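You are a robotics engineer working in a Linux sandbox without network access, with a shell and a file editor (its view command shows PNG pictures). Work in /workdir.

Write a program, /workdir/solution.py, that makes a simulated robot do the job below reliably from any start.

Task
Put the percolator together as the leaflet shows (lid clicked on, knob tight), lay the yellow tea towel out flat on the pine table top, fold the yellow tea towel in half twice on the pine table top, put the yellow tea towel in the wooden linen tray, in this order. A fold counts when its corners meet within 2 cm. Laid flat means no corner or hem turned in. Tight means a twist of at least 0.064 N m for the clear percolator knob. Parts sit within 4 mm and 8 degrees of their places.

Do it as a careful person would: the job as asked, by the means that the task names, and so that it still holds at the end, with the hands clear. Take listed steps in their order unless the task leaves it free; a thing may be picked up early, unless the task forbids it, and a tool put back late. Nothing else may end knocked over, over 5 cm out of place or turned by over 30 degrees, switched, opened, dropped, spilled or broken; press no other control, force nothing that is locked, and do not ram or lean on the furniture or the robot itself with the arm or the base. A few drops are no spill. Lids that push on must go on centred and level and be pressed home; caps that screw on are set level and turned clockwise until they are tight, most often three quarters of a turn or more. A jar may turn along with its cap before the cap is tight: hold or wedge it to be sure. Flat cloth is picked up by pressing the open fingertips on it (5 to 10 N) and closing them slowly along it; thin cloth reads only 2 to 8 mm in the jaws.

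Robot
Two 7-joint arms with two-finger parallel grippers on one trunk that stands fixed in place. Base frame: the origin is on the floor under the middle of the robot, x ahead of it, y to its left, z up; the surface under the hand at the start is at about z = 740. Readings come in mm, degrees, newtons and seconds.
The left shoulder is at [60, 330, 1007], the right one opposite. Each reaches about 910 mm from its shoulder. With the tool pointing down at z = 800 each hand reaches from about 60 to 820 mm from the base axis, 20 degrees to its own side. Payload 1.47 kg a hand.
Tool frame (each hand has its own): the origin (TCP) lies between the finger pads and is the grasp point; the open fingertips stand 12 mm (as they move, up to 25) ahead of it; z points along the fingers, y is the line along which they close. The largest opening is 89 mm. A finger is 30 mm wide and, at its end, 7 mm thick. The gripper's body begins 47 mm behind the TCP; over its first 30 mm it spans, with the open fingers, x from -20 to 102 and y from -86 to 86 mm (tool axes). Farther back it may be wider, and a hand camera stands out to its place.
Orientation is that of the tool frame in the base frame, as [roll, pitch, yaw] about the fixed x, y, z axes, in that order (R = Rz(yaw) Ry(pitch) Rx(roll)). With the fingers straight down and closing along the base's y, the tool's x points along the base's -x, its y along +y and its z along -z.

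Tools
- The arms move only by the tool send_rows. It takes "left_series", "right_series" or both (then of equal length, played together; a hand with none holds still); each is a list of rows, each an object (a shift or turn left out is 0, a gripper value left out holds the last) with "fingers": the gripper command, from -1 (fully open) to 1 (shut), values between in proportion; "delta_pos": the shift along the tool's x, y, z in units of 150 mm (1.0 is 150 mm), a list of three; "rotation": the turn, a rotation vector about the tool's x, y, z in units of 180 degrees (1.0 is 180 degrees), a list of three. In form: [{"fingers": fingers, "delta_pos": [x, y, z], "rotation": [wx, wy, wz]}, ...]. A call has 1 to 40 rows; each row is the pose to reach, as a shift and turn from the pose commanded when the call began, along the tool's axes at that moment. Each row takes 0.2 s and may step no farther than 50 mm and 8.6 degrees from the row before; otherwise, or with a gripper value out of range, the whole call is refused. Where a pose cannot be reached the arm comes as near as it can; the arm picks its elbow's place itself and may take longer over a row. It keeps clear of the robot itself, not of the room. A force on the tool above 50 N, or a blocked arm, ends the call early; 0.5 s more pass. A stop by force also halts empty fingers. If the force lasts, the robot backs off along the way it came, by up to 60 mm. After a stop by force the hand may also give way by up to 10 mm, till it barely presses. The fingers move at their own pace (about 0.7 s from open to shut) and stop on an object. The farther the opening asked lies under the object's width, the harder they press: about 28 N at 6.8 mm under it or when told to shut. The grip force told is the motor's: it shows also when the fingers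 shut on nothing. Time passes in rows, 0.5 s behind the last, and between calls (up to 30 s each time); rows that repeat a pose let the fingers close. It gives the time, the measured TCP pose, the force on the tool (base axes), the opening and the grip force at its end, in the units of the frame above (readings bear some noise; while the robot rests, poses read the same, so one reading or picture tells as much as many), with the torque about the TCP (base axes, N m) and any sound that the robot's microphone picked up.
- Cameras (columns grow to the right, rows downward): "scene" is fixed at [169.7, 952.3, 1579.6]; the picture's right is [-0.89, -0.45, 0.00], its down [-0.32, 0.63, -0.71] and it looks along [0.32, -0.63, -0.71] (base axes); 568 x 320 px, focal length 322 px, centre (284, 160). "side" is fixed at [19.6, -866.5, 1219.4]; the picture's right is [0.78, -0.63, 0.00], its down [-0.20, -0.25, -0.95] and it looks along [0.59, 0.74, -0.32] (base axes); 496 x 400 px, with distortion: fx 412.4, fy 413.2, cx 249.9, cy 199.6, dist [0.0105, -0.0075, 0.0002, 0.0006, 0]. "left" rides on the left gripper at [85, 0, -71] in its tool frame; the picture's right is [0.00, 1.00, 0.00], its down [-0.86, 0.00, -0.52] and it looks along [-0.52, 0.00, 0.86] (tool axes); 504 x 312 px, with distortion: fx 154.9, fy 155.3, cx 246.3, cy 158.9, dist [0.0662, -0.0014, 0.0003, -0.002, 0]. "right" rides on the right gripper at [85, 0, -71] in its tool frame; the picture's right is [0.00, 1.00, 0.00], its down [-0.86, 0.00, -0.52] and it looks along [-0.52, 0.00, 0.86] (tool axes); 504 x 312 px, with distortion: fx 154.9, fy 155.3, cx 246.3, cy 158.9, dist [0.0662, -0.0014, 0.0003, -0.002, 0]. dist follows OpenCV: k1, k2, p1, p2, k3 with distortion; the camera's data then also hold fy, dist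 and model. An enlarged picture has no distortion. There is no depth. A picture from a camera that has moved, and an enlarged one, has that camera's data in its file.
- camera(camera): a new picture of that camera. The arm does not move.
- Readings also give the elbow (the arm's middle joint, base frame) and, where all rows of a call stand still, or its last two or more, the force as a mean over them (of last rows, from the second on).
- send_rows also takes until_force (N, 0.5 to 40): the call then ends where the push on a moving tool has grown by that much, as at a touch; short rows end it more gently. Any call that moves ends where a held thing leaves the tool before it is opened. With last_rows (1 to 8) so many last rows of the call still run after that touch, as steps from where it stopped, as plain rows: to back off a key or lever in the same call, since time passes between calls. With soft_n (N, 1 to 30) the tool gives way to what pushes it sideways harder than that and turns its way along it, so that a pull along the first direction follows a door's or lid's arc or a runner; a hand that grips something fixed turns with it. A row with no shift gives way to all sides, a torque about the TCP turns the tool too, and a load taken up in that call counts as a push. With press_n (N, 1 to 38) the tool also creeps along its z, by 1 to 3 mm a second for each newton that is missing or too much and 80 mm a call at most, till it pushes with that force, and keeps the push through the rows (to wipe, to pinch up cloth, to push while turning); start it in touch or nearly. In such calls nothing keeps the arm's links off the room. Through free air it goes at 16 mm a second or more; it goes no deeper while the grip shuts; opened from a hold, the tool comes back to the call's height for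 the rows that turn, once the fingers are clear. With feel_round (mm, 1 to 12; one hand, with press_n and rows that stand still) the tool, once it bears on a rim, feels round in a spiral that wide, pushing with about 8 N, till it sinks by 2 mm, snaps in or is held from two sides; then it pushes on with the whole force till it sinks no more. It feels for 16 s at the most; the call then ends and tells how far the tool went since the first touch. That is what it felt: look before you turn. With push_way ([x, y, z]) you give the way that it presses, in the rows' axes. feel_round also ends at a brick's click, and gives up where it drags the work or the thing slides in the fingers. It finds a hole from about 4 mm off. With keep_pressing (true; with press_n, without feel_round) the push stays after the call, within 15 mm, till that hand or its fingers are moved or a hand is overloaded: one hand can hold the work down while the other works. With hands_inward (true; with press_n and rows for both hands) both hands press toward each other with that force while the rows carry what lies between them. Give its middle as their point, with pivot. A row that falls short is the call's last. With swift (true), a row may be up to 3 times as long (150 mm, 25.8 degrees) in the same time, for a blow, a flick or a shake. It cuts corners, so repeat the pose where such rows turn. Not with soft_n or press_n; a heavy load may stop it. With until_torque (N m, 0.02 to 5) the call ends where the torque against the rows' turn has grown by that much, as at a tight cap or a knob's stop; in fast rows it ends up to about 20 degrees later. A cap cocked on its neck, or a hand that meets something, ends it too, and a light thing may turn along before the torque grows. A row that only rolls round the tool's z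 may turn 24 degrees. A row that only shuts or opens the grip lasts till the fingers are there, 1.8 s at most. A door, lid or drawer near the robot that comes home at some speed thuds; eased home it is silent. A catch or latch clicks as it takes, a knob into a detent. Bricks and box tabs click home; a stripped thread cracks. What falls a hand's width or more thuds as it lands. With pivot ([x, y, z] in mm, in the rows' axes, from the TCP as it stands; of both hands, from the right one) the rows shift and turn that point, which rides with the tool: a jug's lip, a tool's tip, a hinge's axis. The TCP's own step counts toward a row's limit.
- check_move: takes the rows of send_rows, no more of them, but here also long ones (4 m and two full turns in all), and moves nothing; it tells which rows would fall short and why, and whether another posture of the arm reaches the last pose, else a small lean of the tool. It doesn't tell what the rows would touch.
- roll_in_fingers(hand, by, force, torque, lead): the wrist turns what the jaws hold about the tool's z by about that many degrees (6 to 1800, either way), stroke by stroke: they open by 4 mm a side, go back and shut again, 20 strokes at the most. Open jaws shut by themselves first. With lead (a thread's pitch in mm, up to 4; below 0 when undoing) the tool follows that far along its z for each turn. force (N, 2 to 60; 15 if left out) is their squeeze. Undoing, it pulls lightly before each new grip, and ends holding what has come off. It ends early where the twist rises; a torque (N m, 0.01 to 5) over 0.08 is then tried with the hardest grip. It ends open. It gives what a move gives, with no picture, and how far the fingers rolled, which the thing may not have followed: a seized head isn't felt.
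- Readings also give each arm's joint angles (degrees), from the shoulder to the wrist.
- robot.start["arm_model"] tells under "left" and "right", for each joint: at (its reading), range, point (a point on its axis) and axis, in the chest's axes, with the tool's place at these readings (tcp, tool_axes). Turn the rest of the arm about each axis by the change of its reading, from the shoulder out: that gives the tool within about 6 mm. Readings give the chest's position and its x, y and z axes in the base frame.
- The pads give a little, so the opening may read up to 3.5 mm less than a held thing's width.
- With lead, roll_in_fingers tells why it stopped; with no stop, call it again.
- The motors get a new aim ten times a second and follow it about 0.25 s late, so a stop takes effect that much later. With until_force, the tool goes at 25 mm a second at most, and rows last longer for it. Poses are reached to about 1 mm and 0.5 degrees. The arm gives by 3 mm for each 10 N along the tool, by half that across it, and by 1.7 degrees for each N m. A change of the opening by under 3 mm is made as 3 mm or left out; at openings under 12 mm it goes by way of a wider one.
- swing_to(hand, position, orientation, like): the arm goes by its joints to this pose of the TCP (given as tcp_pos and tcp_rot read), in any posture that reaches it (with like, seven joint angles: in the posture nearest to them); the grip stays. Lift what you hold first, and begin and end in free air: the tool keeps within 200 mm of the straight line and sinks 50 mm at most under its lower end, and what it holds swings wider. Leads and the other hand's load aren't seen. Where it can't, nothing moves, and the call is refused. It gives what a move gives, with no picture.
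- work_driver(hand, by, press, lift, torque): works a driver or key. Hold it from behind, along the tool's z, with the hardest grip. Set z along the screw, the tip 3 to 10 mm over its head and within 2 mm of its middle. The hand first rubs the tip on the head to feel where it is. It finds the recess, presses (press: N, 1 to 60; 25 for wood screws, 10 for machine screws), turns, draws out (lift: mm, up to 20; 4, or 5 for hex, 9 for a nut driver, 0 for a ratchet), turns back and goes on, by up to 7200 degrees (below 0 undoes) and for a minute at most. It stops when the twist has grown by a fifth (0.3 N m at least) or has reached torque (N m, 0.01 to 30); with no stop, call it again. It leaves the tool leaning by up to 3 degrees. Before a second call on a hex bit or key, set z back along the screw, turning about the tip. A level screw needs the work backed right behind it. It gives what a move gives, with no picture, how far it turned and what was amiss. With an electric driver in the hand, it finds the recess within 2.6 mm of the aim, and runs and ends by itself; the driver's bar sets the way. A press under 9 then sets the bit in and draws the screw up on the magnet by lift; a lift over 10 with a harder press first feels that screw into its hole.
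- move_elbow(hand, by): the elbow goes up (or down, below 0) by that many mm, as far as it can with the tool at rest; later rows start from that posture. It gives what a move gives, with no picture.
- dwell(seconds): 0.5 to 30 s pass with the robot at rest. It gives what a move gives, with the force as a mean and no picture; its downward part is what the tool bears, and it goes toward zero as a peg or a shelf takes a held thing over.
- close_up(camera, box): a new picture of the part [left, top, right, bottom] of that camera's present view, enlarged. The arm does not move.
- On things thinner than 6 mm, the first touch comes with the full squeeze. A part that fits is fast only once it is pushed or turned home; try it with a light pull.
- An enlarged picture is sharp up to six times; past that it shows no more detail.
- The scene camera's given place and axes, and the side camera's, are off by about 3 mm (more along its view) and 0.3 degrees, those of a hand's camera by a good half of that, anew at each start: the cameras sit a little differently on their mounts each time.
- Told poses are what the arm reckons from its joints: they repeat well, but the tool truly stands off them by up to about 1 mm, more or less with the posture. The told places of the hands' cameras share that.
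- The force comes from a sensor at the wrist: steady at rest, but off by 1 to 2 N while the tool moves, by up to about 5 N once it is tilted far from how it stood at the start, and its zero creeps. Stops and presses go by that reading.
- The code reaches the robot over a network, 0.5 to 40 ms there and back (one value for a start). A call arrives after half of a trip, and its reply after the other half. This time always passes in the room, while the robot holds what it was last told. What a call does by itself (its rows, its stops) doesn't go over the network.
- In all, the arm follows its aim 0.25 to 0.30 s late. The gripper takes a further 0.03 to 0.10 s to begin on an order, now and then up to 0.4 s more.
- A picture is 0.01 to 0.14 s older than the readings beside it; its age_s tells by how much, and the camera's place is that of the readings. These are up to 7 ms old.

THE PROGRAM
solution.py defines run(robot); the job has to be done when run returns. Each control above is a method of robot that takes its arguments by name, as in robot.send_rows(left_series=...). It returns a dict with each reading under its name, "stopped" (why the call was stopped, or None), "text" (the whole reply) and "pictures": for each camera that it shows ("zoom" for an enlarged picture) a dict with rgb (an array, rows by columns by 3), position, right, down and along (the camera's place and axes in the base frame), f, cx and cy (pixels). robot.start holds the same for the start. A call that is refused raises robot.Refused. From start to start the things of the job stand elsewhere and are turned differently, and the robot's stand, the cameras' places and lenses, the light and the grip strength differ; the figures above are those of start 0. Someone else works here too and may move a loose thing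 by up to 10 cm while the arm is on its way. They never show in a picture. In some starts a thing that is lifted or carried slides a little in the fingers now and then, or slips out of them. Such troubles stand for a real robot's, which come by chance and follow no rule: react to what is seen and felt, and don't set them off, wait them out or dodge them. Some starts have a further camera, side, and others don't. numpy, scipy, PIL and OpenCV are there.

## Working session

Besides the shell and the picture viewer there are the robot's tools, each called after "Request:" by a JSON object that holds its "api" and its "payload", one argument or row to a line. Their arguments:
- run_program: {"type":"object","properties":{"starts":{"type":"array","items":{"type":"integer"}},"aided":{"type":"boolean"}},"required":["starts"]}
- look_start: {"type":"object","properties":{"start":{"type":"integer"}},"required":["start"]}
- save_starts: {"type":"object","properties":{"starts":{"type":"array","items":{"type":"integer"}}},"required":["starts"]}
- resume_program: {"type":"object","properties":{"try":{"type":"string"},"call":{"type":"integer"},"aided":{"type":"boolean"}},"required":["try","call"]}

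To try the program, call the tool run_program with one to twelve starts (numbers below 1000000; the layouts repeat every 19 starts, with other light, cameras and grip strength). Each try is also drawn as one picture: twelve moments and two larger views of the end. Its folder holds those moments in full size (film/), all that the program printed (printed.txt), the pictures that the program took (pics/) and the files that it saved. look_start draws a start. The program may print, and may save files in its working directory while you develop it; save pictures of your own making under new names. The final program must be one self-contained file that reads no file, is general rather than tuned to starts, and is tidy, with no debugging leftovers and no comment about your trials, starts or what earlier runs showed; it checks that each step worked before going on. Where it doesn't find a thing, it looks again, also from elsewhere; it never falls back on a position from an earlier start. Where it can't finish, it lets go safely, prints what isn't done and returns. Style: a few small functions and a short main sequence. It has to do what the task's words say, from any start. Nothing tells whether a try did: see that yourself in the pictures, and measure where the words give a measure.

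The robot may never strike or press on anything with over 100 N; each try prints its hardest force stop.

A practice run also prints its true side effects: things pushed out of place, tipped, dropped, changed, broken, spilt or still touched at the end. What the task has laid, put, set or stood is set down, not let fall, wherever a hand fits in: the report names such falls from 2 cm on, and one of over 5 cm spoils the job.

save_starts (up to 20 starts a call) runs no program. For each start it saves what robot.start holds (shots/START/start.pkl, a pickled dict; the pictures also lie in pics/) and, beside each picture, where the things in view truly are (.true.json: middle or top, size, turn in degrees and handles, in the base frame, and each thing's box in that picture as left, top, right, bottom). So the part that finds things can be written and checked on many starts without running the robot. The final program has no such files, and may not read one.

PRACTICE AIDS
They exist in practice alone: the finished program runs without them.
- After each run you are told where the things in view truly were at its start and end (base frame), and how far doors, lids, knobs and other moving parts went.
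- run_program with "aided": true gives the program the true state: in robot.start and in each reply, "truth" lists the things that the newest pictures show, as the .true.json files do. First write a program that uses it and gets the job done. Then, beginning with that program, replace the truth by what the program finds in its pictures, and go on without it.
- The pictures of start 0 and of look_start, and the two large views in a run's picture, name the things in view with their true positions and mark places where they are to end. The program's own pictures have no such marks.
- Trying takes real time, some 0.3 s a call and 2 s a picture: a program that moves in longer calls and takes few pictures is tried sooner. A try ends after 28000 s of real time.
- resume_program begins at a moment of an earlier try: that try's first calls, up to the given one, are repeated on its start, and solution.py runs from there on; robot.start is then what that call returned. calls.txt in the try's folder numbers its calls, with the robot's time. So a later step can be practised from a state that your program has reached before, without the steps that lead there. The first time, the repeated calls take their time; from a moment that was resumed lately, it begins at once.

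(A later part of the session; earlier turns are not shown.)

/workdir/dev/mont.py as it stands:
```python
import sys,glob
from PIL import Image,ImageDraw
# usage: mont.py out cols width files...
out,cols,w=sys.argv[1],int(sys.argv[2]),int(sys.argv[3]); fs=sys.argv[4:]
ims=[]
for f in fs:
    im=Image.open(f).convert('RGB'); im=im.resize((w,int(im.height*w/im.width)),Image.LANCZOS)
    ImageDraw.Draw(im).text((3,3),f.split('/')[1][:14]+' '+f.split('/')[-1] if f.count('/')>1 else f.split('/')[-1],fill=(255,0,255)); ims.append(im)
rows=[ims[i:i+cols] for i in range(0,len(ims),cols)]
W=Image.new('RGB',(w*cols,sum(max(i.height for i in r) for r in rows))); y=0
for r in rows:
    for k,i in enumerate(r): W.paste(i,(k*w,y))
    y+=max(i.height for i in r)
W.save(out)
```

```bash
cd /workdir && cat dev/e32.py dev/tw.py dev/e21.py dev/v.py dev/r.py; cat bl.sh mk.sh
```

```text
BITE = 38.0
def flap(self, h, point, inward, yaw, gap, path, close):
    a = self.arms; way = toward(inward)
    def at(run, height, tilt, gap=gap):
        """The outer pad's lower edge this far in from the point and this high."""
        f, t = fingertip(gap), np.radians(tilt)
        return pose(point + (run + gap / 2 * np.cos(t) - f * np.sin(t)) * way, TABLE + height + f * np.cos(t) + gap / 2 * np.sin(t), yaw, tilt * way)
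    t0 = path[0][2]
    a.travel({h: at(-8, 40, t0)}, TABLE + 90, gap=gap); a.move({h: at(-8, 8, t0)}, speed=100)
    a.move({h: at(-8, -3, t0)}, speed=10, until_force=3); z0 = a.place(h)[2] - at(-8, 0, t0)[2] + 0.5 - 7 * np.sin(np.radians(t0)); log('z0', z0, a.force(h))
    for i, (run, height, tilt) in enumerate(path):
        a.move({h: at(run, z0 + max(height, 7 * np.sin(np.radians(tilt))), tilt)}, speed=20, spin=25); probe(a, f'{run}_{height}', *[h][:i >= len(path) - 2], r=30)
    if close:
        gaps = [gap - 8, gap - 16, gap - 24, 13, 3, 3, 3]
        a.call('send_rows', [h], **{h + '_series': a.rows(h, [at(run, z0 + height, tilt, g) for g in gaps], gaps[:4] + [0, 0, 0])}); probe(a, 'shut', h, r=30)
        a.move({h: shifted(raised(a.aim[h], 40), 15 * way)}, speed=40); probe(a, 'lift', h, r=40)
        a.move({h: shifted(raised(a.aim[h], -38), -15 * way)}, speed=40); a.fingers([h], 18)
    a.move({h: shifted(raised(a.aim[h], 4), -30 * way)}, speed=40); a.move({h: raised(a.aim[h], 40)}); probe(a, 'up')
def ends(a):
    a.robot.camera(camera='side'); c = np.array([t for t in a.robot.seen if t['name'] == 'yellow tea towel'][0]['own_corners'])
    return c[[1, 2]][np.argmax(c[[1, 2], 1]), :2], c[[0, 3]][np.argmin(c[[0, 3], 1]), :2]
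def run(robot):
    a = Arms(Spy(robot)); a.camera_shift['left'] = np.array([-2., -0.8, 1.8]); tw = Towel(a, (214, -458), (632, 132))
    park(a, 'left')
    A = [(3, 0, 8), (7, 11, 18), (11, 16, 30), (20, 7, 30)]; B = [(3, 0, 20), (7, 11, 25), (11, 17, 30), (20, 7, 30)]; C = [(3, 0, 8), (8, 12, 10), (12, 19, 12), (19, 19, 15), (22, 7, 15)]
    for path, close in ((C, 0), (B, 0), (A, 1)):
        flap(tw, 'right', ends(a)[1] + [18, -1], 90, 0, 42.0, path, close)
    flap(tw, 'right', ends(a)[1] + [148, -1], 90, 0, 42.0, A, 1)
    park(a, 'right')
    flap(tw, 'left', ends(a)[0] + [18, 1], -90, 0, 42.0, A, 1)
_N = [0]; _LAST = []
def mark(spots):
    if not _LAST: return
    im, px, f = _LAST
    for s in spots.values():
        for k in (-1, 1):
            c = s.pose[:2] + k * (s.gap / 2 + 3) * toward(s.pose[3] + 90); cv2.line(im, px(c - 15 * toward(s.pose[3])), px(c + 15 * toward(s.pose[3])), (0, 0, 0), 4)
    cv2.imwrite(f, im[::-1, ::-1, ::-1])
def towel_truth(arms, *cams):
    for c in cams:
        try: arms.robot.camera(camera=c)
        except Exception: continue
    return true_corners(arms)
def true_corners(arms):
    for t in arms.robot.seen:
        if t['name'] == 'yellow tea towel':
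            log('   true', np.array(t['own_corners']).astype(int).tolist(), 'open', t['lies_open'], 'top', t['top_z']); return np.array(t['own_corners'])
def draw(tw, S, tag=''):
    plan = S.plan; c = true_corners(tw.arms) if hasattr(tw.arms.robot, 'seen') else None
    _N[0] += 1
    np.savez_compressed(f'q{_N[0]:02d}_{tag}.npz', rgb=plan.rgb, seen=plan.seen, low=plan.low, zone=np.r_[tw.low, tw.high], true=c if c is not None else np.zeros(0))
    im = plan.rgb.copy()
    q = np.clip(((S.outline - plan.low) / plan.cell).round().astype(int), 0, np.array(im.shape[:2]) - 1); im[q[:, 0], q[:, 1]] = (0, 0, 255)
    px = lambda w: tuple(int(k) for k in ((w[:2] - plan.low) / plan.cell)[::-1])
    for t in S.tips: cv2.line(im, px(t.point), px(t.point + 30 * toward(t.inward)), (255, 0, 0), 2)
    for k in ([] if c is None else c): cv2.circle(im, px(k), 6, (0, 120, 0) if k[2] < 748 else (255, 0, 255), 2)
    hems = S.long_hems(); cv2.polylines(im, [np.array([px(k) for k in S.corners])], True, (255, 0, 255), 1)
    for h in hems[:1]: cv2.line(im, px(h[1].point), px(h[2].point), (0, 255, 255) if h[0] > 0.7 else (90, 90, 90), 2)
    cv2.imwrite(f'p{_N[0]:02d}_{tag}.png', im[::-1, ::-1, ::-1]); _LAST[:] = [im, px, f'p{_N[0]:02d}_{tag}.png']
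    log(f'LOOK{_N[0]}', tag, 'area', round(S.mask.sum() / LONG / SHORT, 3), 'hems', [round(h[0], 2) for h in hems[:3]])
def true_zone(a, robot, move=True):
    pc = Percolator(a); a.swing('left', pc.upright((400, 330), TABLE + 440)); persist(pc.calibrate)
    T = {t['name']: t for t in robot.start['truth']}
    a.swing('left', pose((380, 330), 1080, 45)); a.swing('right', pose((380, -330), 1080, -45))
    T.update(truth(robot, 'right', 'left'))
    a.move({'right': pose((430, -50), 1100, -20)}); T.update(truth(robot, 'right'))
    x0 = T['pine table top']['top'][0] - 405
    D = T['draining tray']; ang = np.radians(D['yaw'] + 90)
    left = min(D['centre'][1] - 135 * np.cos(ang) - 105 * abs(np.sin(ang)), T['percolator pot']['centre'][1] - 145)
    width = min(590, left - (T['pine table top']['top'][1] - 497 - 190 + 225))
    L = T['linen box']; c = np.array(L['top'][:2]); ang = L['yaw'] + 90
    g = c + toward(ang - 90) * 109.5
    yaw = a.easy_yaw('right', g, ang, 180, wrist=0)
    if move:
        a.travel({'right': pose(g, 785, yaw)}, 900, gap=45); a.fingers(['right'], 0)
        a.move({'right': pose([x0 + 180, left - width - 222], 786, yaw - ang)}, speed=100); a.fingers(['right'], 45); a.move({'right': raised(a.aim['right'], 120)})
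    F = T['percolator leaflet']; c = np.array(F['centre'][:2]); foot = c[0] - 96.5; ang = F['yaw'] + 90
    front = foot - 210 * abs(np.sin(np.radians(ang))); want = x0 + 15 + 375
    if front < want and move:
        goal = min(foot + 40, max(want, foot + 3))
        def at(x, zz): return {h: pose((x, c[1] - 30 + 110 * SIDE[h]), zz, 20 * SIDE[h]) for h in HANDS}
        x = foot - 140 * abs(np.sin(np.radians(ang))) - 30
        a.travel(at(x, 772), 950, gap=0); a.move(at(goal - 13, 772), speed=50); a.move(at(goal - 30, 950))
        front = goal
    tw = Towel(a, (x0, left - width), (front, left)); log('zone', tw.low, tw.high); tw.tray = np.array([x0 + 180, left - width - 112.5])
    return tw
def jaws(a, h, tag, r=38):
    v = a.picture(h, cube(a.place(h) - [0, 0, 25], r) * [1, 1, 1]); _N[0] += 1
    cv2.imwrite(f'j{_N[0]:02d}_{tag}.png', v.rgb[..., ::-1])
def near_look(tw, h, xy, tag, half=90):
    a = tw.arms; low, high = np.array(xy[:2]) - half, np.array(xy[:2]) + half
    plan = Plan([a.picture(h, patch(low, high, TABLE))], low, high, TABLE + 1, 0.5); c = true_corners(a); _N[0] += 1
    cv2.imwrite(f'j{_N[0]:02d}_{tag}.png', plan.rgb[::-1, ::-1, ::-1]); return c
def rect(S):
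    box = cv2.boxPoints(cv2.minAreaRect(S.outline.astype(np.float32)))
    box = box[np.argsort(box[:, 0])]
    near, far = [p[np.argsort(-p[:, 1])] for p in (box[:2], box[2:])]
    def snap(p):
        t = min(S.tips, key=lambda t: norm(t.point - p)); return t.point if norm(t.point - p) < 25 else p
    return np.array([snap(p) for p in (*near, *far)])   # near left, near right, far left, far right
def side(a, xy, tag, r=150):
    for cam in ('side', 'scene'):
        try: v = View(a.robot.camera(camera=cam)['pictures'][cam], 0)
        except Exception: continue
        _N[0] += 1; cv2.imwrite(f'j{_N[0]:02d}_{tag}.png', a.robot.close_up(camera=cam, box=v.box_round(cube(xy, r)))['pictures']['zoom']['rgb'][..., ::-1])
def room_truth(a, front, right, drainer):
    a.robot.camera(camera='left'); T = {t['name']: t for t in a.robot.seen}; o = []
    if 'pine table top' in T: t = T['pine table top']['top']; o += [front - t[0] + 405, right - t[1] + 497]
    log('ROOM', *[round(k) for k in o], drainer)
def probe(a, tag, *hands, r=45):
    for c in ('scene', 'side', 'right', 'left'):
        try: a.robot.camera(camera=c)
        except Exception: continue
        t = [t for t in a.robot.seen if t['name'] == 'yellow tea towel']
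        if t: break
    log('P', tag.ljust(7), ' '.join(','.join(str(int(k)) for k in p).ljust(13) for p in t[0]['own_corners']) if t else '', '|', *[f"{h[0]} {','.join(str(int(k)) for k in a.place(h))} g{a.gap(h):.1f} F{a.force(h)[2]:.0f} T{a.now[h + '_ft_torque'][0]:.2f},{a.now[h + '_ft_torque'][1]:.2f}" for h in hands])
    for h in hands: jaws(a, h, tag + '_' + h[0], r)
def cloth(tw, rounds=9, stage=0):
    a = tw.arms
    park(a, 'right'); by_hem = False
    for _ in range(rounds):
        try:
            S = tw.look()
            if S.is_box(LONG, SHORT, 12): log('FOLD1'); stage = 1; tw.fold_toward(S)
            elif stage >= 1 and S.is_box(LONG, SHORT / 2 + 3, 18): log('FOLD2'); stage = 2; tw.fold_across(S)
            elif stage >= 2 and S.is_box(LONG / 2 + 3, SHORT / 2 + 3, 22):
                log('AWAY'); tray = tw.tray; tw.put_in(S, tray.middle, tray.yaw)
                tray.find(); near_look(tw, 'right', tray.middle, 'end', 160); log('DONE', a.now['t']); return
            else:
                tw.hem_helps = not (stage or by_hem and S.mask.sum() < 0.68 * LONG * SHORT)
                stage, by_hem = 0, False
                by_hem = tw.spread(S)
        except Failed as trouble:
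            log('TROUBLE', trouble); tw.let_go()
        park(a, 'right', 'left')
        if a.now['t'] > LIMIT: break
    tw.look()
F1 = 17.0; F2 = 16.0; BIAS = 3.0; BITE = 38.0; BITE2 = 42.0; LIMIT = 520; IN = (18, 151, 6, 6)
def run(robot):
    a = Arms(Spy(robot)); pc = Percolator(a); a.swing('left', pc.upright((400, 330), TABLE + 440)); persist(pc.calibrate)
    tray, low, high = make_room(a, pc.places['pot']); log('ZONE', np.r_[low, high], a.camera_shift['left'], a.now['t'])
    tw = Towel(a, low, high); tw.tray = tray
    if ROUNDS: cloth(tw, ROUNDS)
    park(a, 'left'); tray.find(); tray.slide(*tray.home); near_look(tw, 'right', tray.middle, 'home', 160); park(a, 'right')
ROUNDS = 10
#!/bin/bash
# bl.sh cols width : log + montage of the newest run
d=$(ls -d runs/* | tail -1); grep -vE "^\[ *[0-9]+\] (shut|   box|   true|LOOK|   seen)" $d/log.txt | cut -c9-170; ls $d/j*.png >/dev/null 2>&1 && python3 dev/mont.py m0.png ${1:-6} ${2:-260} $d/j*.png
#!/bin/bash
cd /workdir/dev; cat p0_head.py p1_arms.py p2_view.py p3_parts_see.py p4_towel_see.py dbg.py "$@" > ../solution.py; cd ..; python3 -c "import solution"; date
```

```bash
cd /workdir && cat dev/p2_view.py dev/p4_towel_see.py dev/dbg.py
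```

```text
# ---------------------------------------------------------------- pictures

class View:
    """A picture with its camera."""

    def __init__(self, picture, shift):
        self.rgb = picture["rgb"]
        self.eye = np.array(picture["position"], float) + shift
        self.axes = np.array([picture["right"], picture["down"], picture["along"]], float)
        self.focal = np.array([picture["f"], picture.get("fy", picture["f"])], float)
        self.centre = np.array([picture["cx"], picture["cy"]], float)
        self.dist = np.array(picture.get("dist", np.zeros(5)), float)
        self.size = np.array(self.rgb.shape[1::-1])

    def project(self, points):
        local = (np.asarray(points, float) - self.eye) @ self.axes.T
        depth = np.maximum(local[..., 2], 1e-3)
        x, y = local[..., 0] / depth, local[..., 1] / depth
        k1, k2, p1, p2, _ = self.dist
        r2 = np.minimum(x * x + y * y, 9.0)
        gain = 1 + k1 * r2 + k2 * r2 * r2
        bent = np.stack([x * gain + 2 * p1 * x * y + p2 * (r2 + 2 * x * x),
                         y * gain + p1 * (r2 + 2 * y * y) + 2 * p2 * x * y], -1)
        return bent * self.focal + self.centre - 0.5

    def rays(self, pixels):
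        flat = (np.asarray(pixels, float).reshape(-1, 1, 2) + 0.5 - self.centre) / self.focal
        flat = cv2.undistortPoints(flat, np.eye(3), self.dist).reshape(-1, 2)
        return np.c_[flat, np.ones(len(flat))] @ self.axes

    def on_level(self, pixels, z):
        rays = self.rays(pixels)
        return self.eye + rays * ((z - self.eye[2]) / rays[:, 2:])

    def box_round(self, points):
        """The part of the picture that holds these points."""
        pixels = self.project(points).reshape(-1, 2)
        low = np.clip(pixels.min(0), 0, self.size - 30)
        return [int(round(edge)) for edge in np.r_[low, np.clip(pixels.max(0), low + 30, self.size)]]


def patch(low, high, z):
    return np.array([[x, y, z] for x in (low[0], high[0]) for y in (low[1], high[1])])


def circle(middle, radius):
    return middle + np.c_[radius * toward(np.arange(0, 360, 30)).T, np.zeros(12)]


def lab_of(rgb, blur=0.8):
    """Lightness, redness and yellowness."""
    return cv2.cvtColor(cv2.GaussianBlur(rgb.astype(np.float32) / 255.0, (0, 0), blur), cv2.COLOR_RGB2Lab)


def disc(radius):
    size = 2 * int(round(radius)) + 1
    return cv2.getStructuringElement(cv2.MORPH_ELLIPSE, (size, size))


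def morph(mask, how, radius):
    return cv2.morphologyEx(mask.astype(np.uint8), how, disc(radius)) > 0


def largest(mask, weight=None):
    labels, count = ndimage.label(mask)
    if not count:
        return mask
    return labels == 1 + np.argmax(ndimage.sum(mask if weight is None else weight, labels, range(1, count + 1)))


class Plan:
    """What some views show of a level, drawn from above; rows run along x, columns along y."""

    def __init__(self, views, low, high, z, cell=1.0):
        self.low, self.cell = np.array(low, float), cell
        self.xy = np.stack(np.meshgrid(*[np.arange(a, b, cell) for a, b in zip(low, high)], indexing="ij"), -1)
        points = np.dstack([self.xy, np.full(self.xy.shape[:2], z)])
        self.rgb = np.zeros(self.xy.shape[:2] + (3,), np.uint8)
        self.seen = np.zeros(self.xy.shape[:2], bool)
        for view in views:
            pixels = view.project(points).astype(np.float32)
            inside = ((pixels >= 0) & (pixels <= view.size - 1)).all(-1)
            self.rgb[inside] = cv2.remap(view.rgb, pixels, None, cv2.INTER_LINEAR)[inside]
            self.seen |= inside

    def outline(self, mask):
        """The mask's border, anticlockwise, a point for each millimetre."""
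        loops, _ = cv2.findContours(mask.astype(np.uint8), cv2.RETR_EXTERNAL, cv2.CHAIN_APPROX_NONE)
        loop = max(loops, key=len)[:, 0, ::-1] * self.cell + self.low
        loop = ndimage.gaussian_filter1d(loop, 1.5, axis=0, mode="wrap")
        if cv2.contourArea(loop.astype(np.float32), oriented=True) < 0:
            loop = loop[::-1]
        run = np.r_[0, np.cumsum(np.linalg.norm(np.diff(loop, axis=0), axis=1))]
        return np.stack([np.interp(np.arange(0, run[-1]), run, c) for c in loop.T], -1)


# ---------------------------------------------------------------- seeing the towel

LONG, SHORT = 435.0, 340.0
Tip = collections.namedtuple("Tip", "point inward angle")


def local_mean(values, where, reach):
    """The mean of the values round each cell, over the marked cells alone."""
    where = where.astype(np.float32)
    total, weight = 1e-6 * np.median(values[where > 0]), 1e-6
    for width, share in ((reach, 1.0), (3 * reach, 0.01)):
        total = total + share * cv2.GaussianBlur(values * where, (0, 0), width)
        weight = weight + share * cv2.GaussianBlur(where, (0, 0), width)
    return total / weight


def sharpness(lab, wood):
    """How much the colour changes at each cell, measured against the grain of the wood."""
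    slopes = np.dstack(np.gradient(lab, axis=(0, 1)))
    for _ in range(3):
        spread = np.cov(slopes[wood].T) + 0.008 * np.eye(6)
        sharp = np.sqrt(np.einsum("...i,ij,...j", slopes, np.linalg.inv(spread), slopes, optimize=True))
        wood = wood & (sharp < 4.5)
    return sharp


def towel_mask(plan, allowed):
    """Where the plan shows the towel: what lies round its yellow squares and is walled off from the wood."""
    lab = lab_of(plan.rgb)
    light, red, yellow = np.moveaxis(lab, -1, 0)
    usable = morph(plan.seen & allowed, cv2.MORPH_ERODE, 1)
    woody = usable & (red > np.percentile(red[usable], 80))
    red0, yellow0 = np.median(red[woody]), np.median(yellow[woody])
    gold = usable & (yellow > yellow0 + max(11.0, 0.4 * (np.percentile(yellow[usable], 99.7) - yellow0)))
    gold = morph(gold & (red < 0.3 * yellow), cv2.MORPH_OPEN, 2)
    far = ndimage.distance_transform_edt(~gold)
    bare = usable & (far > 30) & (yellow > 0.4 * yellow0) & (red > 0.4 * red0)
    if not gold.any() or bare.sum() < 500:
        return gold
    walls = morph(sharpness(lab, bare) > 6.0, cv2.MORPH_CLOSE, 1)
    rooms, _ = ndimage.label(~walls & usable & ~gold)
    wood = np.isin(rooms, rooms[(bare & (far > 38) | (far > 65)) & (rooms > 0)])
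    light0, red0, yellow0 = (local_mean(c, wood & (yellow > 0.3 * yellow0), 8) for c in (light, red, yellow))
    shade = (light < light0 - 2) & (red * yellow0 > (red0 + 1) * yellow)
    mask = morph(usable & (far < 65) & ~wood & ~shade & (red > -0.3 * yellow - 6), cv2.MORPH_OPEN, 2)
    mask = largest(morph(ndimage.binary_fill_holes(morph(mask, cv2.MORPH_CLOSE, 3)), cv2.MORPH_OPEN, 3), gold)
    return morph(morph(mask, cv2.MORPH_CLOSE, 11), cv2.MORPH_ERODE, 1)


def tips_of(outline, arm=32):
    """The outline's pointed places."""
    back, ahead = np.roll(outline, arm, 0) - outline, np.roll(outline, -arm, 0) - outline
    angle = (np.degrees(np.arctan2(back[:, 1], back[:, 0]) - np.arctan2(ahead[:, 1], ahead[:, 0]))) % 360
    tips = []
    for i in np.flatnonzero((angle == ndimage.minimum_filter1d(angle, arm + 1, mode="wrap")) & (angle < 140)):
        sides = [outline[(i + way * np.arange(7, arm + 12)) % len(outline)] for way in (1, -1)]
        ways = [unit(s[len(s) // 2:].mean(0) - s[:len(s) // 2].mean(0)) for s in sides]
        point, opening = outline[i], (heading(ways[1]) - heading(ways[0])) % 360
        if 50 < opening < 130:
            run = np.linalg.solve(np.c_[ways[0], -ways[1]], sides[1].mean(0) - sides[0].mean(0))
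            meeting = sides[0].mean(0) + run[0] * ways[0]
            point = meeting if norm(meeting - point) < 9 else point
        tips.append(Tip(point, heading(ways[0]) + opening / 2, opening))
    return tips


def corners_of(outline):
    """Where the outline's four sides meet: near left, near right, far right, far left."""
    box = cv2.boxPoints(cv2.minAreaRect(outline.astype(np.float32)))
    box = box[np.argsort([(heading(p - box.mean(0)) - 90) % 360 for p in box])]
    lines = []
    for a, b in zip(box, np.roll(box, -1, 0)):
        along, inward = ((outline - a) @ toward(heading(b - a) + turn) for turn in (0, 90))
        side = outline[(np.abs(along / norm(b - a) - 0.5) < 0.38) & (inward < 35)]
        if len(side) < 30:
            return box
        dx, dy, x, y = cv2.fitLine(side.astype(np.float32), cv2.DIST_HUBER, 0, 0.01, 0.01).ravel()
        lines.append([-dy, dx, dx * y - dy * x])
    pairs = np.stack([np.roll(lines, 1, 0), lines], 1)
    return np.linalg.solve(pairs[..., :2], pairs[..., 2:])[..., 0]


class Sight:
    """The towel as it lies: its outline, its tips, and the way its checks run."""

    def __init__(self, plan, allowed):
        self.plan, self.mask = plan, towel_mask(plan, allowed)
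        if self.mask.sum() < 3000:
            raise Failed("the towel was not found")
        self.outline = plan.outline(self.mask)
        self.corners = corners_of(self.outline)
        self.missing = np.linalg.norm(self.outline[:, None] - self.corners, axis=2).min(0)
        inside = allowed & plan.seen
        inside[[0, -1]] = inside[:, [0, -1]] = False
        inside = morph(inside, cv2.MORPH_ERODE, 4)
        self.tips = [tip for tip in tips_of(self.outline) if self.at(inside, tip.point)]
        down, across = np.gradient(lab_of(plan.rgb, 1.5)[..., 2])
        slope = (down + 1j * across) * morph(self.mask, cv2.MORPH_ERODE, 4)
        fourfold = slope ** 4 / (np.abs(slope) ** 2 + 1e-9)
        fourfold = ndimage.gaussian_filter(fourfold.real, 9) + 1j * ndimage.gaussian_filter(fourfold.imag, 9)
        self.grain = self.mask * fourfold / (np.abs(fourfold) + 1e-12)

    def at(self, field, points):
        cells = np.clip(np.rint(points - self.plan.low).astype(int), 0, np.array(field.shape) - 1)
        return field[cells[..., 0], cells[..., 1]]

    def with_grain(self, points, direction):
        """1 where the checks at these points run along this direction, -1 where they run aslant."""
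        return float(np.mean(self.at(self.grain, points) * np.exp(-4j * np.radians(direction))).real)

    def squareness(self, tip):
        """How much a tip looks like one of the towel's own corners, up to 1."""
        return self.with_grain(tip.point + 28 * toward(tip.inward), tip.inward + 45) - abs(tip.angle - 90) / 45

    def is_box(self, width, depth, slack):
        """Whether it lies square before the robot with this size, nothing missing and nothing sticking out."""
        sides = np.roll(self.corners, -1, 0) - self.corners
        sizes = np.linalg.norm(sides, axis=1) - [width, depth, width, depth]
        askew = max(abs(wrap(heading(side), 90.0)) for side in sides)
        shape = self.corners.astype(np.float32)
        stray = max(abs(cv2.pointPolygonTest(shape, point.tolist(), True)) for point in self.outline[::3])
        missing = self.missing.max()
        log('   box', width, depth, 'sizes', sizes, 'askew', round(askew), 'stray', round(stray, 1), 'missing', round(missing, 1)) if np.abs(sizes).max() < 50 else 0  #DBG
        return max(np.abs(sizes).max(), stray, missing) < slack and askew < 15

    def long_hems(self):
        """Pairs of tips that a long hem on top seems to join: (score, left tip, right tip, way into the cloth)."""
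        found = []
        for a, b in itertools.permutations(self.tips, 2):
            run = b.point - a.point
            if run[1] < 0 and 350 < norm(run) < 460:
                normal = toward(heading(run) + 90)
                normal *= np.sign(normal @ (toward(a.inward) + toward(b.inward)))
                strip = a.point + np.linspace(0.12, 0.88, 30)[:, None] * run + 24 * normal
                ends = sum(max(0.0, self.squareness(tip)) for tip in (a, b))
                found.append((self.with_grain(strip, heading(run)) - abs(norm(run) - LONG) / 400 + 0.1 * ends,
                              a, b, heading(normal)))
        return sorted(found, key=lambda hem: -hem[0])


import time as _time, pickle as _pickle
np.set_printoptions(precision=1, suppress=True, linewidth=200)
_T0 = _time.time()
def log(*a):
    with open('log.txt', 'a') as f: print(f'[{_time.time()-_T0:5.0f}]', *a, file=f)
def say(arms, tag, *hands):
    n = arms.now
    for h in hands or HANDS:
        log(tag, 't', n['t'], h[0], arms.pose(h), 'F', arms.force(h), 'gap', arms.gap(h), n[h + '_gripper_force'], 'q', np.array(n[h + '_joint angles']).round(0).astype(int), (n['stopped'] or '')[:90], *[f'{k[:25]}: {str(v)[:110]}' for k, v in n.items() if ('reach' in k and k.startswith(h)) or 'sound' in k or 'hear' in k])
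_TRUTH = {}
def truth(robot, *cams):
    for c in cams:
        r = robot.camera(camera=c)
        for t in r.get('truth', []): _TRUTH[t['name']] = t
    return _TRUTH
def corners(robot, cam='scene'):
    _TRUTH.pop('yellow tea towel', None)
    for c in (cam, 'side', 'right', 'left'):
        t = truth(robot, c).get('yellow tea towel')
        if t: break
    log('towel', np.array(t['own_corners']).astype(int).tolist(), 'open', t['lies_open'], 'top', t['top_z'])
    return np.array(t['own_corners'])
def cube(c, r):
    return np.array(c, float) + np.array([[i, j, k] for i in (-1, 1) for j in (-1, 1) for k in (-1, 1)]) * r
def snap(arms, cam, c, r):
    try:
        v = View(arms.robot.camera(camera=cam)['pictures'][cam]); return arms.robot.close_up(camera=cam, box=v.box_round(cube(c, r)))
    except Exception as e: log('snap', e)
class Spy:
    """Keeps the truth of the newest picture."""
    def __init__(self, robot): self._r = robot; self.seen = []
    def __getattr__(self, k):
        f = getattr(self._r, k)
        if k != 'camera': return f
        def g(**kw):
            r = f(**kw); self.seen = r.get('truth', []); return r
        return g
def knob_truth(a):
    T = truth(a.robot, 'left'); log('    ', [(k[-4:], T[k]['centre'], T[k]['yaw'], T[k]['tilt'], T[k]['foot_top_z'][0]) for k in ('clear percolator knob', 'percolator lid', 'percolator pot') if k in T])
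```

```bash
cd /workdir && cat dev/p7_room.py; cat dev/e24.py; echo ------; cat dev/e27.py; echo -----; cat dev/e31.py; cat ev.py
```

```text
# ---------------------------------------------------------------- making room

TRAY_LENGTH, TRAY_WIDTH, TRAY_RIM = 285.0, 225.0, TABLE + 45.0


def rectangle(length, width):
    """A closed line that runs clockwise."""
    return np.array([[1, 1], [1, -1], [-1, -1], [-1, 1], [1, 1]]) * [length / 2, width / 2]


def placed(points, middle, yaw):
    return middle + points @ np.array([toward(yaw), toward(yaw + 90)])


def best_match(plan, tone, lines, yaws):
    """Where lines with the higher tone on their left suit the plan best: (score up to 1, middle, yaw)."""
    slope = np.array(np.gradient(cv2.GaussianBlur(tone, (0, 0), 0.8)))
    slope *= morph(plan.seen, cv2.MORPH_ERODE, 3) / (np.hypot(*slope) + 0.03)
    edges = [edge for line in lines for edge in zip(line, line[1:])]
    points = np.concatenate([np.linspace(a, b, int(norm(b - a))) for a, b in edges]) / plan.cell
    normals = np.concatenate([[toward(heading(b - a) + 90)] * int(norm(b - a)) for a, b in edges])
    margin = int(np.linalg.norm(points, axis=1).max()) + 1
    found = []
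    for yaw in yaws:
        stencil = np.zeros((2 * margin + 1, 2 * margin + 1, 2), np.float32)
        np.add.at(stencil, tuple(np.rint(placed(points, margin, yaw)).astype(int).T), placed(normals, 0, yaw) / len(points))
        scores = sum(cv2.filter2D(slope[k], -1, stencil[..., k], borderType=cv2.BORDER_CONSTANT) for k in (0, 1))
        found.append((scores.max(), plan.xy.reshape(-1, 2)[scores.argmax()], yaw))
    return max(found, key=lambda match: match[0])


def steepest(plan, axis):
    """Where the pine's warm colour sets in along x (axis 0) or y (axis 1)."""
    tone = lab_of(plan.rgb)[..., 1:].sum(-1)
    across = np.ma.median(np.ma.array(tone, mask=~plan.seen), axis=1 - axis).filled(np.nan)
    rise = np.nan_to_num(ndimage.gaussian_filter1d(across, 1.5, order=1, mode="nearest"))
    if rise.max() < 1.2:
        raise Failed("the table's edge was not found")
    log('   edge', axis, round(rise.max(), 1))  #DBG
    return plan.low[axis] + plan.cell * rise.argmax()


def see_table(view):
    """The table's front and right edges, and the draining tray's right end."""
    front = steepest(Plan([view], (140, -350), (340, 150), TABLE, 2.0), 0) + 4
    right = steepest(Plan([view], (front + 420, -650), (front + 560, -300), TABLE, 2.0), 1)
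    plan = Plan([view], (front, right + 200), (front + 400, 480), TABLE + 8, 2.0)
    _, red, yellow = np.moveaxis(lab_of(plan.rgb), -1, 0)
    teal = largest(morph((red < -7) & (yellow < 18), cv2.MORPH_OPEN, 3))
    if teal.sum() < 1500:
        raise Failed("the draining tray was not found")
    return front, right, plan.xy[teal][:, 1].min()


def see_leaflet(view):
    """The middle of the leaflet's foot, and how far its nearer end stands out before that."""
    plan = Plan([view], (480, -400), (800, 450), TABLE, 2.0)
    score, foot, yaw = best_match(plan, paleness(plan.rgb), [np.array([[0, 210], [0, -210]])], np.arange(-25.0, 25.0))
    log('   leaflet', round(score, 2), foot, yaw)  #DBG
    if score < 0.4:
        raise Failed("the leaflet was not found")
    return foot, 210 * abs(toward(yaw)[1])


def see_tray(view, low, high):
    """The linen tray's rim is darker than the table, and the walls inside are darker again."""
    plan = Plan([view], low, high, TRAY_RIM, 2.0)
    lines = [rectangle(TRAY_LENGTH - less, TRAY_WIDTH - less) for less in (0, 12)]
    return best_match(plan, np.log(plan.rgb.mean(-1, dtype=np.float32) + 25), lines, np.arange(-45.0, 45.0))


def park(arms, *hands):
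    goals = {h: pose((330, 450 * SIDE[h]), TABLE + 340, 70 * SIDE[h]) for h in hands}
    arms.travel(goals, TABLE + 260, gap=OPEN)
    for hand, goal in goals.items():
        arms.swing(hand, goal)


def survey(arms, see):
    """Look over the whole table, from one place after another till `see` finds what it seeks."""
    def look(stand):
        arms.travel({"left": pose(stand, TABLE + 400, 0, (-10, 0))}, TABLE + 260, gap=OPEN)
        return see(arms.picture("left", patch((140, -650), (780, 480), TABLE)))

    stands = itertools.cycle(((400, 0), (370, 90), (440, -40), (350, 20)))
    return persist(lambda: look(next(stands)))


def push_leaflet(arms, wanted):
    """Push the leaflet back a little with shut fingers if it stands nearer than wanted; returns where it then begins."""
    def at(x, height):
        return {h: pose((x, foot[1] - 30 + 110 * SIDE[h]), TABLE + 32 + height, 20 * SIDE[h]) for h in HANDS}

    foot, slant = survey(arms, see_leaflet)
    if foot[0] - slant < wanted - 8:
        start, end = foot[0] - 0.7 * slant - 32, np.clip(wanted, foot[0], foot[0] + 38) - 3
        park(arms, "left")
        arms.travel(at(start, 55), TABLE + 210, gap=0)
        touched = arms.move(at(start, 0), speed=25, until_force=3)
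        height = arms.place("left")[2] - TABLE - 27 if touched else 0.0
        arms.move(at(start, height))
        arms.move(at(end - 13 + 0.5 * height, height), speed=25, until_force=20)
        arms.move(at(end - 35, 180))
        park(arms, "left", "right")
        foot, slant = survey(arms, see_leaflet)
    return foot[0] - slant


class Tray:
    """The right hand's work on the linen tray."""

    def __init__(self, arms, near):
        self.arms, self.middle, self.yaw = arms, near, 0.0
        self.find()
        self.home = self.middle, self.yaw

    def find(self):
        """Measure its place from straight above; returns the picture."""
        for shift in ((0, 0), (0, 0), (0, 150), (0, 0), (60, -120), (0, 0)):
            near = self.middle + shift
            out = unit(near - self.arms.shoulder["right"])
            self.arms.travel({"right": pose(near - 59 * out, TABLE + 310, heading(out) - 180, 18 * out)}, TABLE + 260, gap=OPEN)
            view = self.arms.picture("right", patch(near - 240, near + 240, TRAY_RIM))
            score, middle, yaw = see_tray(view, near - 260, near + 260)
            log('TRAY', round(score, 2), middle, yaw, *[np.r_[middle - t['centre'][:2], yaw - t['yaw'] - 90] for t in self.arms.robot.seen if 'linen tray' in t['name']])  #DBG
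            if score > 0.33:
                self.middle, self.yaw = middle, yaw
                if norm(middle - near) < 45:
                    return view
        raise Failed("the linen tray was not found")

    def drag(self, middle, yaw):
        """Slide it by its right wall; returns whether the hand had hold of that."""
        arms = self.arms
        start, end = (pose(xy + (TRAY_WIDTH / 2 - 3) * toward(turn - 90), TRAY_RIM + 6, turn - 180)
                      for xy, turn in ((self.middle, self.yaw), (middle, yaw)))
        arms.travel({"right": raised(start, 32)}, TABLE + 200, gap=34)
        arms.move({"right": start}, speed=25, until_force=5)
        held = arms.place("right")[2] < start[2] + 6
        if held:
            arms.fingers(["right"], 0)
            held = 2 < arms.gap("right") < 10
        say(arms, 'wall', 'right')  #DBG
        if held:
            arms.move({"right": end}, speed=80)
            self.middle = middle
        arms.fingers(["right"], 30)
        arms.move({"right": raised(arms.aim["right"], 60)}, speed=100)
        return held

    def slide(self, middle, yaw, first=False):
        """Bring it to this place. On the first slide, its home is where the hand truly took it from."""
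        for _ in range(5):
            held = self.drag(middle, yaw)
            self.find()
            if first and not held:
                self.home = self.middle, self.yaw
            elif first and norm(self.middle - middle) > 25:
                self.home = self.home[0] + self.middle - middle, self.home[1]
            first = first and not held
            if norm(self.middle - middle) < 15 and abs(self.yaw - yaw) < 6:
                return
        raise Failed("the linen tray could not be slid to its place")


def make_room(arms, pot):
    """Slide the linen tray aside; returns it, and the corners of the part of the table that is then clear."""
    park(arms, "left", "right")
    front, edge, drainer = survey(arms, see_table)
    room_truth(arms, front, edge, drainer)  #DBG
    left = min(drainer, pot[1] - 145)
    right = max(left - 590, edge + 42)
    near = survey(arms, lambda view: see_tray(view, (front - 30, edge - 100), (front + 520, drainer)))[1]
    park(arms, "left")
    tray = Tray(arms, near)
    tray.slide(np.array([front + 180, right - TRAY_WIDTH / 2]), 0.0, first=True)
    park(arms, "right")
    return tray, (front, right), (push_leaflet(arms, max(front + 15, 270) + 372), left)
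BITE = 38.0
def drape(self, sight):
    a = self.arms
    near_left, near_right, far_right, far_left = sight.corners
    left, right = (near_left + far_left) / 2, (near_right + far_right) / 2
    across = unit(right - left)
    spots = {h: self.facing(h, level_spot(p + 17 * SIDE[h] * across, heading(across), 48.0), heading(across * SIDE[h])) for h, p in (("left", left), ("right", right))}
    self.pinch(spots); probe(a, 'lift', *HANDS)
    width = norm(a.place("left") - a.place("right")) - 2
    self.carry({h: raised(a.aim[h], 170) for h in HANDS}, speed=100); probe(a, 'hang'); side(a, np.r_[(left + right) / 2, 850], 'hang', 220)
    edge, end = self.low[0], 310 + 150
    self.carry_abreast((edge - 15, 215, width, -22), (edge - 15, 135, width, -22)); probe(a, 'edge')
    self.carry_abreast((edge + 90, 90, width), (end - 40, 45, width), (end, 33, width)); probe(a, 'laid', *HANDS)
    self.smooth_out(toward(0)); probe(a, 'up')
def run(robot):
    a = Arms(Spy(robot)); a.camera_shift['left'] = np.array([-2., -0.8, 1.8]); tw = Towel(a, (214, -458), (632, 132))
    drape(tw, tw.look()); park(a, 'right'); S = tw.look(); log(S.corners.ravel()); near_look(tw, 'left', S.corners.mean(0), 'strip', 240)
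------
BITE = 38.0; LEAN = (12, 10); NUDGE = 14; OUT = 12
def pair(centre, height, angle, span, tilt=0.0):
    u = toward(angle)
    return {h: pose(centre + SIDE[h] * u * span / 2, TABLE + height, angle - 180 + 180 * SIDE[h], -SIDE[h] * lean * u + [tilt, 0]) for h, lean in zip(HANDS, LEAN)}
def go(self, *stands, speed=110):
    self.carry({h: [s[h] for s in stands] for h in HANDS}, speed=speed)
def lay2(self, span):
    a = self.arms
    edge, y = self.low[0], min(self.high[1] - 110, 0)
    go(self, pair(np.array([edge + 100, y]), 260, 90, span), pair(np.array([edge - 35, y]), 260, 90, span, -10)); a.wait(1); probe(a, 'out')
    go(self, pair(np.array([edge - 35, y]), 190, 90, span, -10), speed=80); probe(a, 'edge')
    end = 290 + 196
    go(self, *[pair(np.array([x, y]), z, 90, span) for x, z in ((edge + 20, 180), (edge + 130, 100), (end - 40, 50), (end, 36))]); probe(a, 'laid')
    a.fingers(HANDS, 21.0)
    a.move({h: raised(a.aim[h], 60) for h in HANDS}, speed=80); probe(a, 'up'); side(a, np.r_[end, y + 70, 750], 'up', 35)
    a.move({h: shifted(raised(a.aim[h], 100), (0, 120 * SIDE[h])) for h in HANDS})
def drape2(self, sight):
    a = self.arms
    near_left, near_right, far_right, far_left = sight.corners
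    hem, crease = (near_left + near_right) / 2, (far_left + far_right) / 2
    back = unit(crease - hem); gap = 50.0; tip = fingertip(gap); angle = heading(back) + 180
    def spot(point, yaw, lean):
        return Spot(pose(point - tip * np.radians(lean) * back, TABLE + tip + 15 * abs(np.radians(lean)), yaw, lean * back), gap, np.zeros(2))
    spots = {'left': spot(hem + (15 - OUT + 3) * back, angle, LEAN[0]), 'right': spot(crease - 16 * back, angle - 360, -LEAN[1])}
    self.touch_down(spots, 7)
    a.move({'left': shifted(a.aim['left'], NUDGE * back), 'right': a.aim['right']}, speed=20, press_n=7)
    a.work_fingers({h: (gap, 0.0, np.zeros(2)) for h in HANDS}, 7); probe(a, 'shut')
    span = norm(a.place('left') - a.place('right')); centre = (a.place('left') + a.place('right'))[:2] / 2
    go(self, pair(centre, 260, angle, span)); probe(a, 'hang'); log(a.gap('left'), a.gap('right'))
    lay2(self, span)
def regrip(self, sight, bite, gap, thick):
    a = self.arms
    near_left, near_right, far_right, far_left = sight.corners
    u = unit(far_left - far_right); way = toward(heading(u) + 90); centre = (far_left + far_right) / 2; span = 140.0
    tilt = thick / (gap + 7); spots = {}
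    for h, p in pair(centre + (bite - gap / 2 - tilt * fingertip(gap)) * way, fingertip(gap), heading(u), span).items():
        p[4:] = p[4:] * 0.6 + np.degrees(tilt) * way
        spots[h] = Spot(p, gap, (gap / 2 - 1) * way)
    log('spine', far_left, far_right)
    self.touch_down(spots, 7); probe(a, 'down', *HANDS)
    a.work_fingers({h: (gap, 0.0, s.shift) for h, s in spots.items()}, 7); probe(a, 'shut')
    a.move({h: raised(a.aim[h], 20) for h in HANDS}, speed=60); probe(a, 'lift', *HANDS)
    c = (a.place('left') + a.place('right'))[:2] / 2
    go(self, pair(c + 100 * way, 170, 90, span), pair(c + 140 * way, 260, 90, span)); probe(a, 'hang'); log(a.gap('left'), a.gap('right')); side(a, np.r_[c + 140 * way, 880], 'hang', 130)
    lay2(self, span)
def run(robot):
    a = Arms(Spy(robot)); a.camera_shift['left'] = np.array([-2., -0.8, 1.8]); tw = Towel(a, (214, -458), (632, 132))
    S = tw.look(); park(a, 'left'); drape2(tw, S)
    for prm in ((30, 44, 4),):
        park(a, 'right', 'left'); S = tw.look(); near_look(tw, 'left', S.corners.mean(0), 'quarter', 140); park(a, 'left'); log('T', a.now['t'])
        regrip(tw, S, *prm)
    park(a, 'right', 'left'); S = tw.look(); near_look(tw, 'left', S.corners.mean(0), 'quarter', 140)
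-----
BITE = 38.0
def side1(a, xy, tag, r):
    v = View(a.robot.camera(camera='side')['pictures']['side'], 0)
    _N[0] += 1; cv2.imwrite(f'j{_N[0]:02d}_{tag}.png', a.robot.close_up(camera='side', box=v.box_round(cube(xy, r)))['pictures']['zoom']['rgb'][..., ::-1])
def flap(self, h, point, inward, yaw, gap, tilt, path):
    a = self.arms; way = toward(inward); t = np.radians(tilt)
    def at(run, height, gap=gap):
        """The outer pad's lower edge this far in from the point and this high."""
        f = fingertip(gap)
        return pose(point + (run + gap / 2 * np.cos(t) - f * np.sin(t)) * way, TABLE + height + f * np.cos(t) + gap / 2 * np.sin(t), yaw, tilt * way)
    a.travel({h: at(-8, 40)}, TABLE + 200, gap=gap); a.move({h: at(-8, 8)}, speed=100)
    a.move({h: at(-8, -3)}, speed=10, until_force=3); z0 = a.place(h)[2] - at(-8, 0)[2] + 0.8; log('z0', z0, a.force(h)); 
    for run, height in path:
        a.move({h: at(run, z0 + height)}, speed=20); probe(a, f'{run}_{height}', h, r=34)
    rows = a.rows(h, [at(run, z0 + height, g) for g in (gap - 10, gap - 20, gap - 30, 14, 4, 4, 4)], [gap - 10, gap - 20, gap - 30, 14, 0, 0, 0])
    a.call('send_rows', [h], **{h + '_series': rows}); probe(a, 'shut', h, r=34)
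    a.move({h: shifted(raised(a.aim[h], 25), 20 * way)}, speed=40); probe(a, 'lift', h, r=45)
    a.move({h: shifted(raised(a.aim[h], -25), -20 * way)}, speed=40); a.fingers([h], 30); a.move({h: shifted(a.aim[h], -25 * way)}, speed=40); a.move({h: raised(a.aim[h], 60)}); probe(a, 'up', h, r=45)
def run(robot):
    a = Arms(Spy(robot)); a.camera_shift['left'] = np.array([-2., -0.8, 1.8]); tw = Towel(a, (214, -458), (632, 132))
    S = tw.look(); nl, nr, fr, fl = S.corners; log(S.corners.ravel())
    flap(tw, 'left', nl + 18 * unit(fl - nl), heading(nr - nl), heading(nr - nl) + 90, 55.0, 8, [(3, 0), (6, 8), (12, 15), (18, 18), (24, 5)])
    flap(tw, 'left', nr + 18 * unit(fr - nr) + 0, heading(nl - nr), heading(nr - nl) + 90, 55.0, 8, []) if 0 else 0
    park(a, 'left')
    flap(tw, 'right', nr + 18 * unit(fr - nr), heading(nl - nr), heading(nr - nl) + 90, 55.0, 2 + 6, [(5, 0), (12, 9), (20, 16), (28, 18), (32, 5)])
#!/usr/bin/env python3
# ev.py RUN [thumb width] [starts] : one line of events per start + montage m0.png of the plans
import sys,glob,re,cv2,numpy as np
w=int(sys.argv[2]) if len(sys.argv)>2 else 270; rows=[]; per=1900//w
for d in sorted(glob.glob(f'runs/{sys.argv[1]}_start*')):
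    s=d.split('start')[1]
    if len(sys.argv)>3 and s not in sys.argv[3].split(','): continue
    o=[]
    for l in open(d+'/log.txt'):
        l=l[8:].strip()
        if l.startswith('shut'): o.append(l.split()[3]+re.search(r'gap (\S+)',l).group(1))
        elif l.startswith('LOOK'): o.append('|'+l[4:].replace(' area ',' ').replace(' hems ',' ').replace(', ',' ').replace(' []',''))
        elif l.startswith('box'): o.append('<'+re.sub(r'\.\d|sizes|askew|stray|missing','',l[12:]).replace('  ',' ').replace('  ',' ').replace('[ ','[').strip()+'>')
        elif l.startswith('true'):
            c=np.array(eval(l[5:l.index('open')])); s2=np.sort(np.linalg.norm(c[:,None,:2]-c[None,:,:2],axis=2),axis=1)
            if 'open True' in l: o.append('{open}')
            elif s2[:,3].max()<60: o.append('{4:%d z%d}'%(s2[:,3].max(),np.ptp(c[:,2])))
            elif s2[:,1].max()<45 and s2[:,2].min()>300: o.append('{2:%d}'%s2[:,1].max())
        elif l.startswith('WIDTH'): o.append('W'+'/'.join(l.split()[1:4]))
        elif l[:3].isupper() and l[:3].isalpha(): o.append(re.sub(' +',' ',re.sub(r'array|[(),]|q \[.*?\]|\.\d|stopped in row|send_rows','',l))[:150].replace('the towel ','').replace('TROUBLE is','!').replace('[ ','['))
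    print('==',s,' '.join(o))
    ims=[]
    for f in sorted(glob.glob(d+'/p[0-9]*.png')):
        i=cv2.imread(f); k=min(w/i.shape[1],int(w*0.72)/i.shape[0],w/400); i=cv2.resize(i,None,fx=k,fy=k,interpolation=cv2.INTER_AREA)[:int(w*.72),:w]; i=cv2.copyMakeBorder(i,0,int(w*.72)-i.shape[0],0,w-i.shape[1],0,value=(70,70,70)); cv2.putText(i,s+':'+f.split('/')[-1][1:-4],(2,12),0,0.42,(0,0,0),1); ims.append(i)
    for k in range(0,len(ims),per): rows.append(np.hstack((ims[k:k+per]+[np.zeros_like(ims[0])]*per)[:per]))
if rows: cv2.imwrite('m0.png',np.vstack(rows))
```

```bash
cd /workdir && ls runs | tail -5; ./bl.sh 6 300; ls runs/057*/; sed -n 1,60p runs/056*/log.txt | cut -c9-170
```

```text
053_start6
054_start6
055_start6
056_start6
057_start6
z0 1.0586848356216287 [0.3 0.4 0. ]
P 3_0     309,-358,747  310,68,743    310,80,741    312,-356,745  |
P 8_12    309,-353,757  310,68,743    310,80,741    315,-353,750  |
P 12_19   311,-349,764  310,68,743    310,80,741    315,-353,750  |
P 19_19   311,-341,764  310,68,743    310,80,741    315,-353,750  | r 328,-327,787 g42.4 F0 T-0.06,0.03
P 22_7    309,-332,759  310,68,743    310,80,741    315,-353,749  | r 327,-324,775 g42.4 F0 T-0.08,0.01
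P up      310,-358,752  310,68,743    310,80,741    314,-354,749  |
z0 0.935476847285206 [0.3 0.4 1.3]
P 3_0     310,-357,754  310,68,743    310,80,741    315,-352,749  |
P 7_11    310,-351,761  310,68,743    310,80,741    313,-348,754  |
P 11_17   311,-349,763  310,68,743    310,80,741    315,-353,751  | r 328,-340,788 g42.4 F0 T-0.02,0.02
P 20_7    309,-332,759  310,68,743    310,80,741    314,-354,750  | r 328,-332,778 g42.4 F0 T-0.08,0.03
P up      310,-358,752  310,68,743    310,80,741    314,-355,749  |
z0 1.3586848356215833 [0.2 0.  0.9]
P 3_0     310,-356,752  310,68,743    310,80,741    314,-354,749  |
P 7_11    310,-351,760  310,68,743    310,80,741    313,-349,755  |
P 11_16   310,-346,764  310,68,743    310,80,741    313,-346,757  | r 328,-340,787 g42.4 F-0 T-0.05,0.02
P 20_7    316,-328,773  310,68,743    310,80,741    325,-333,761  | r 327,-332,778 g42.4 F0 T-0.06,0.03
P shut    311,-348,767  310,68,743    310,80,741    324,-343,758  | r 327,-350,770 g2.3 F-0 T-0.04,0.01
P lift    311,-332,807  311,68,743    310,80,741    324,-328,798  | r 328,-335,810 g2.3 F-0 T0.01,0.02
P up      303,-355,754  311,68,743    310,80,741    307,-352,750  |
z0 1.3586848356215833 [0.3 0.5 0. ]
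P 3_0     303,-355,753  311,68,743    310,80,741    307,-353,749  |
P 7_11    303,-355,753  311,68,743    310,80,741    307,-353,749  |
P 11_16   303,-355,753  311,68,743    310,80,741    307,-353,749  | r 451,-338,787 g42.4 F-0 T-0.04,0.03
P 20_7    304,-356,751  311,68,743    310,80,741    308,-354,748  | r 450,-328,779 g42.4 F-0 T-0.03,0.02
P shut    306,-357,751  311,68,743    310,80,741    309,-354,748  | r 451,-346,772 g2.0 F5 T0.11,0.00
P lift    310,-355,762  311,68,743    310,80,741    314,-351,753  | r 450,-332,810 g2.0 F-0 T-0.03,0.01
P up      309,-358,752  311,68,743    310,80,741    312,-355,749  |
z0 1.1586848356216515 [0.3 0.3 1.3]
P 3_0     309,-358,752  310,68,743    310,77,741    312,-355,749  |
P 7_11    309,-358,752  312,67,749    311,73,752    312,-355,749  |
P 11_16   309,-358,752  313,67,752    311,79,741    312,-355,749  | l 327,63,787 g42.0 F0 T0.00,0.05
P 20_7    309,-358,752  315,64,756    311,79,741    312,-355,749  | l 327,54,778 g42.0 F0 T0.01,0.08
P shut    302,-350,749  316,70,766    315,85,741    308,-351,748  | l 328,72,770 g2.0 F1 T-0.04,0.11
P lift    302,-350,749  316,55,806    311,85,741    308,-351,748  | l 328,57,810 g2.0 F0 T-0.01,0.05
P up      302,-349,749  314,83,743    310,85,741    307,-350,748  |
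calls.txt
film
film.png
j01_19_19_r.png
j02_22_7_r.png
j03_11_17_r.png
j04_20_7_r.png
j05_11_16_r.png
j06_20_7_r.png
j07_shut_r.png
j08_lift_r.png
j09_11_16_r.png
j10_20_7_r.png
j11_shut_r.png
j12_lift_r.png
j13_11_16_l.png
j14_20_7_l.png
j15_shut_l.png
j16_lift_l.png
log.txt
pics
printed.txt
solution.py
   true [[310, -360, 747], [310, 68, 743], [310, 80, 741], [312, -356, 745]] open 0.52 top 756.0
LOOK1  area 0.511 hems [1.16, 1.1]
[ 304.5   83.4  304.6 -363.3  475.9 -356.1  472.7   77.9]
z0 2.693062025187305 [ 0.  -0.5  1.8]
P 3_0     310,-360,747  310,68,743    310,79,741    312,-356,745  | l 322,55,767 g54.9 F0 T0.00,0.04
P 6_8     310,-360,747  311,68,747    310,76,749    312,-356,745  | l 322,52,774 g54.9 F0 T-0.05,0.08
P 12_15   310,-360,747  311,66,753    310,70,756    312,-356,745  | l 322,46,782 g54.9 F0 T-0.02,0.04
P 18_18   310,-360,747  312,56,759    310,64,759    312,-356,745  | l 322,39,785 g54.9 F0 T-0.01,0.03
P 24_5    310,-360,747  320,53,758    318,52,754    312,-356,745  | l 322,34,772 g54.9 F1 T-0.01,0.09
P shut    285,-324,741  317,59,761    314,58,751    309,-335,750  | l 322,60,772 g2.3 F1 T0.00,0.08
P lift    285,-324,741  317,38,786    314,37,776    309,-335,750  | l 322,40,797 g2.3 F-0 T0.00,0.09
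P up      282,-311,741  312,89,750    313,104,743   305,-322,750  | l 322,85,832 g30.4 F0 T-0.02,0.09
z0 2.693062025187305 [0.4 0.7 1.1]
P 5_0     282,-311,741  312,89,750    313,104,743   305,-322,750  | r 322,-333,767 g54.9 F0 T-0.03,0.00
P 12_9    282,-311,741  312,89,750    313,104,743   305,-322,750  | r 322,-326,776 g54.9 F-0 T-0.06,0.03
P 20_16   282,-311,741  312,89,750    313,104,743   305,-322,750  | r 322,-318,782 g54.9 F-0 T-0.02,0.02
P 28_18   282,-311,741  312,89,750    313,104,743   305,-322,750  | r 323,-310,785 g54.9 F0 T-0.04,0.07
P 32_5    282,-311,741  312,89,750    313,104,743   305,-322,750  | r 322,-306,772 g54.9 F-0 T-0.05,0.01
P shut    282,-311,741  312,89,750    313,104,743   305,-322,750  | r 322,-332,772 g0.0 F-0 T-0.07,0.04
P lift    282,-311,741  312,89,750    313,104,743   305,-322,750  | r 322,-311,797 g0.0 F-0 T-0.03,0.04
P up      281,-308,741  312,89,750    313,104,743   304,-317,750  | r 322,-357,832 g30.0 F-0 T-0.06,0.03
```

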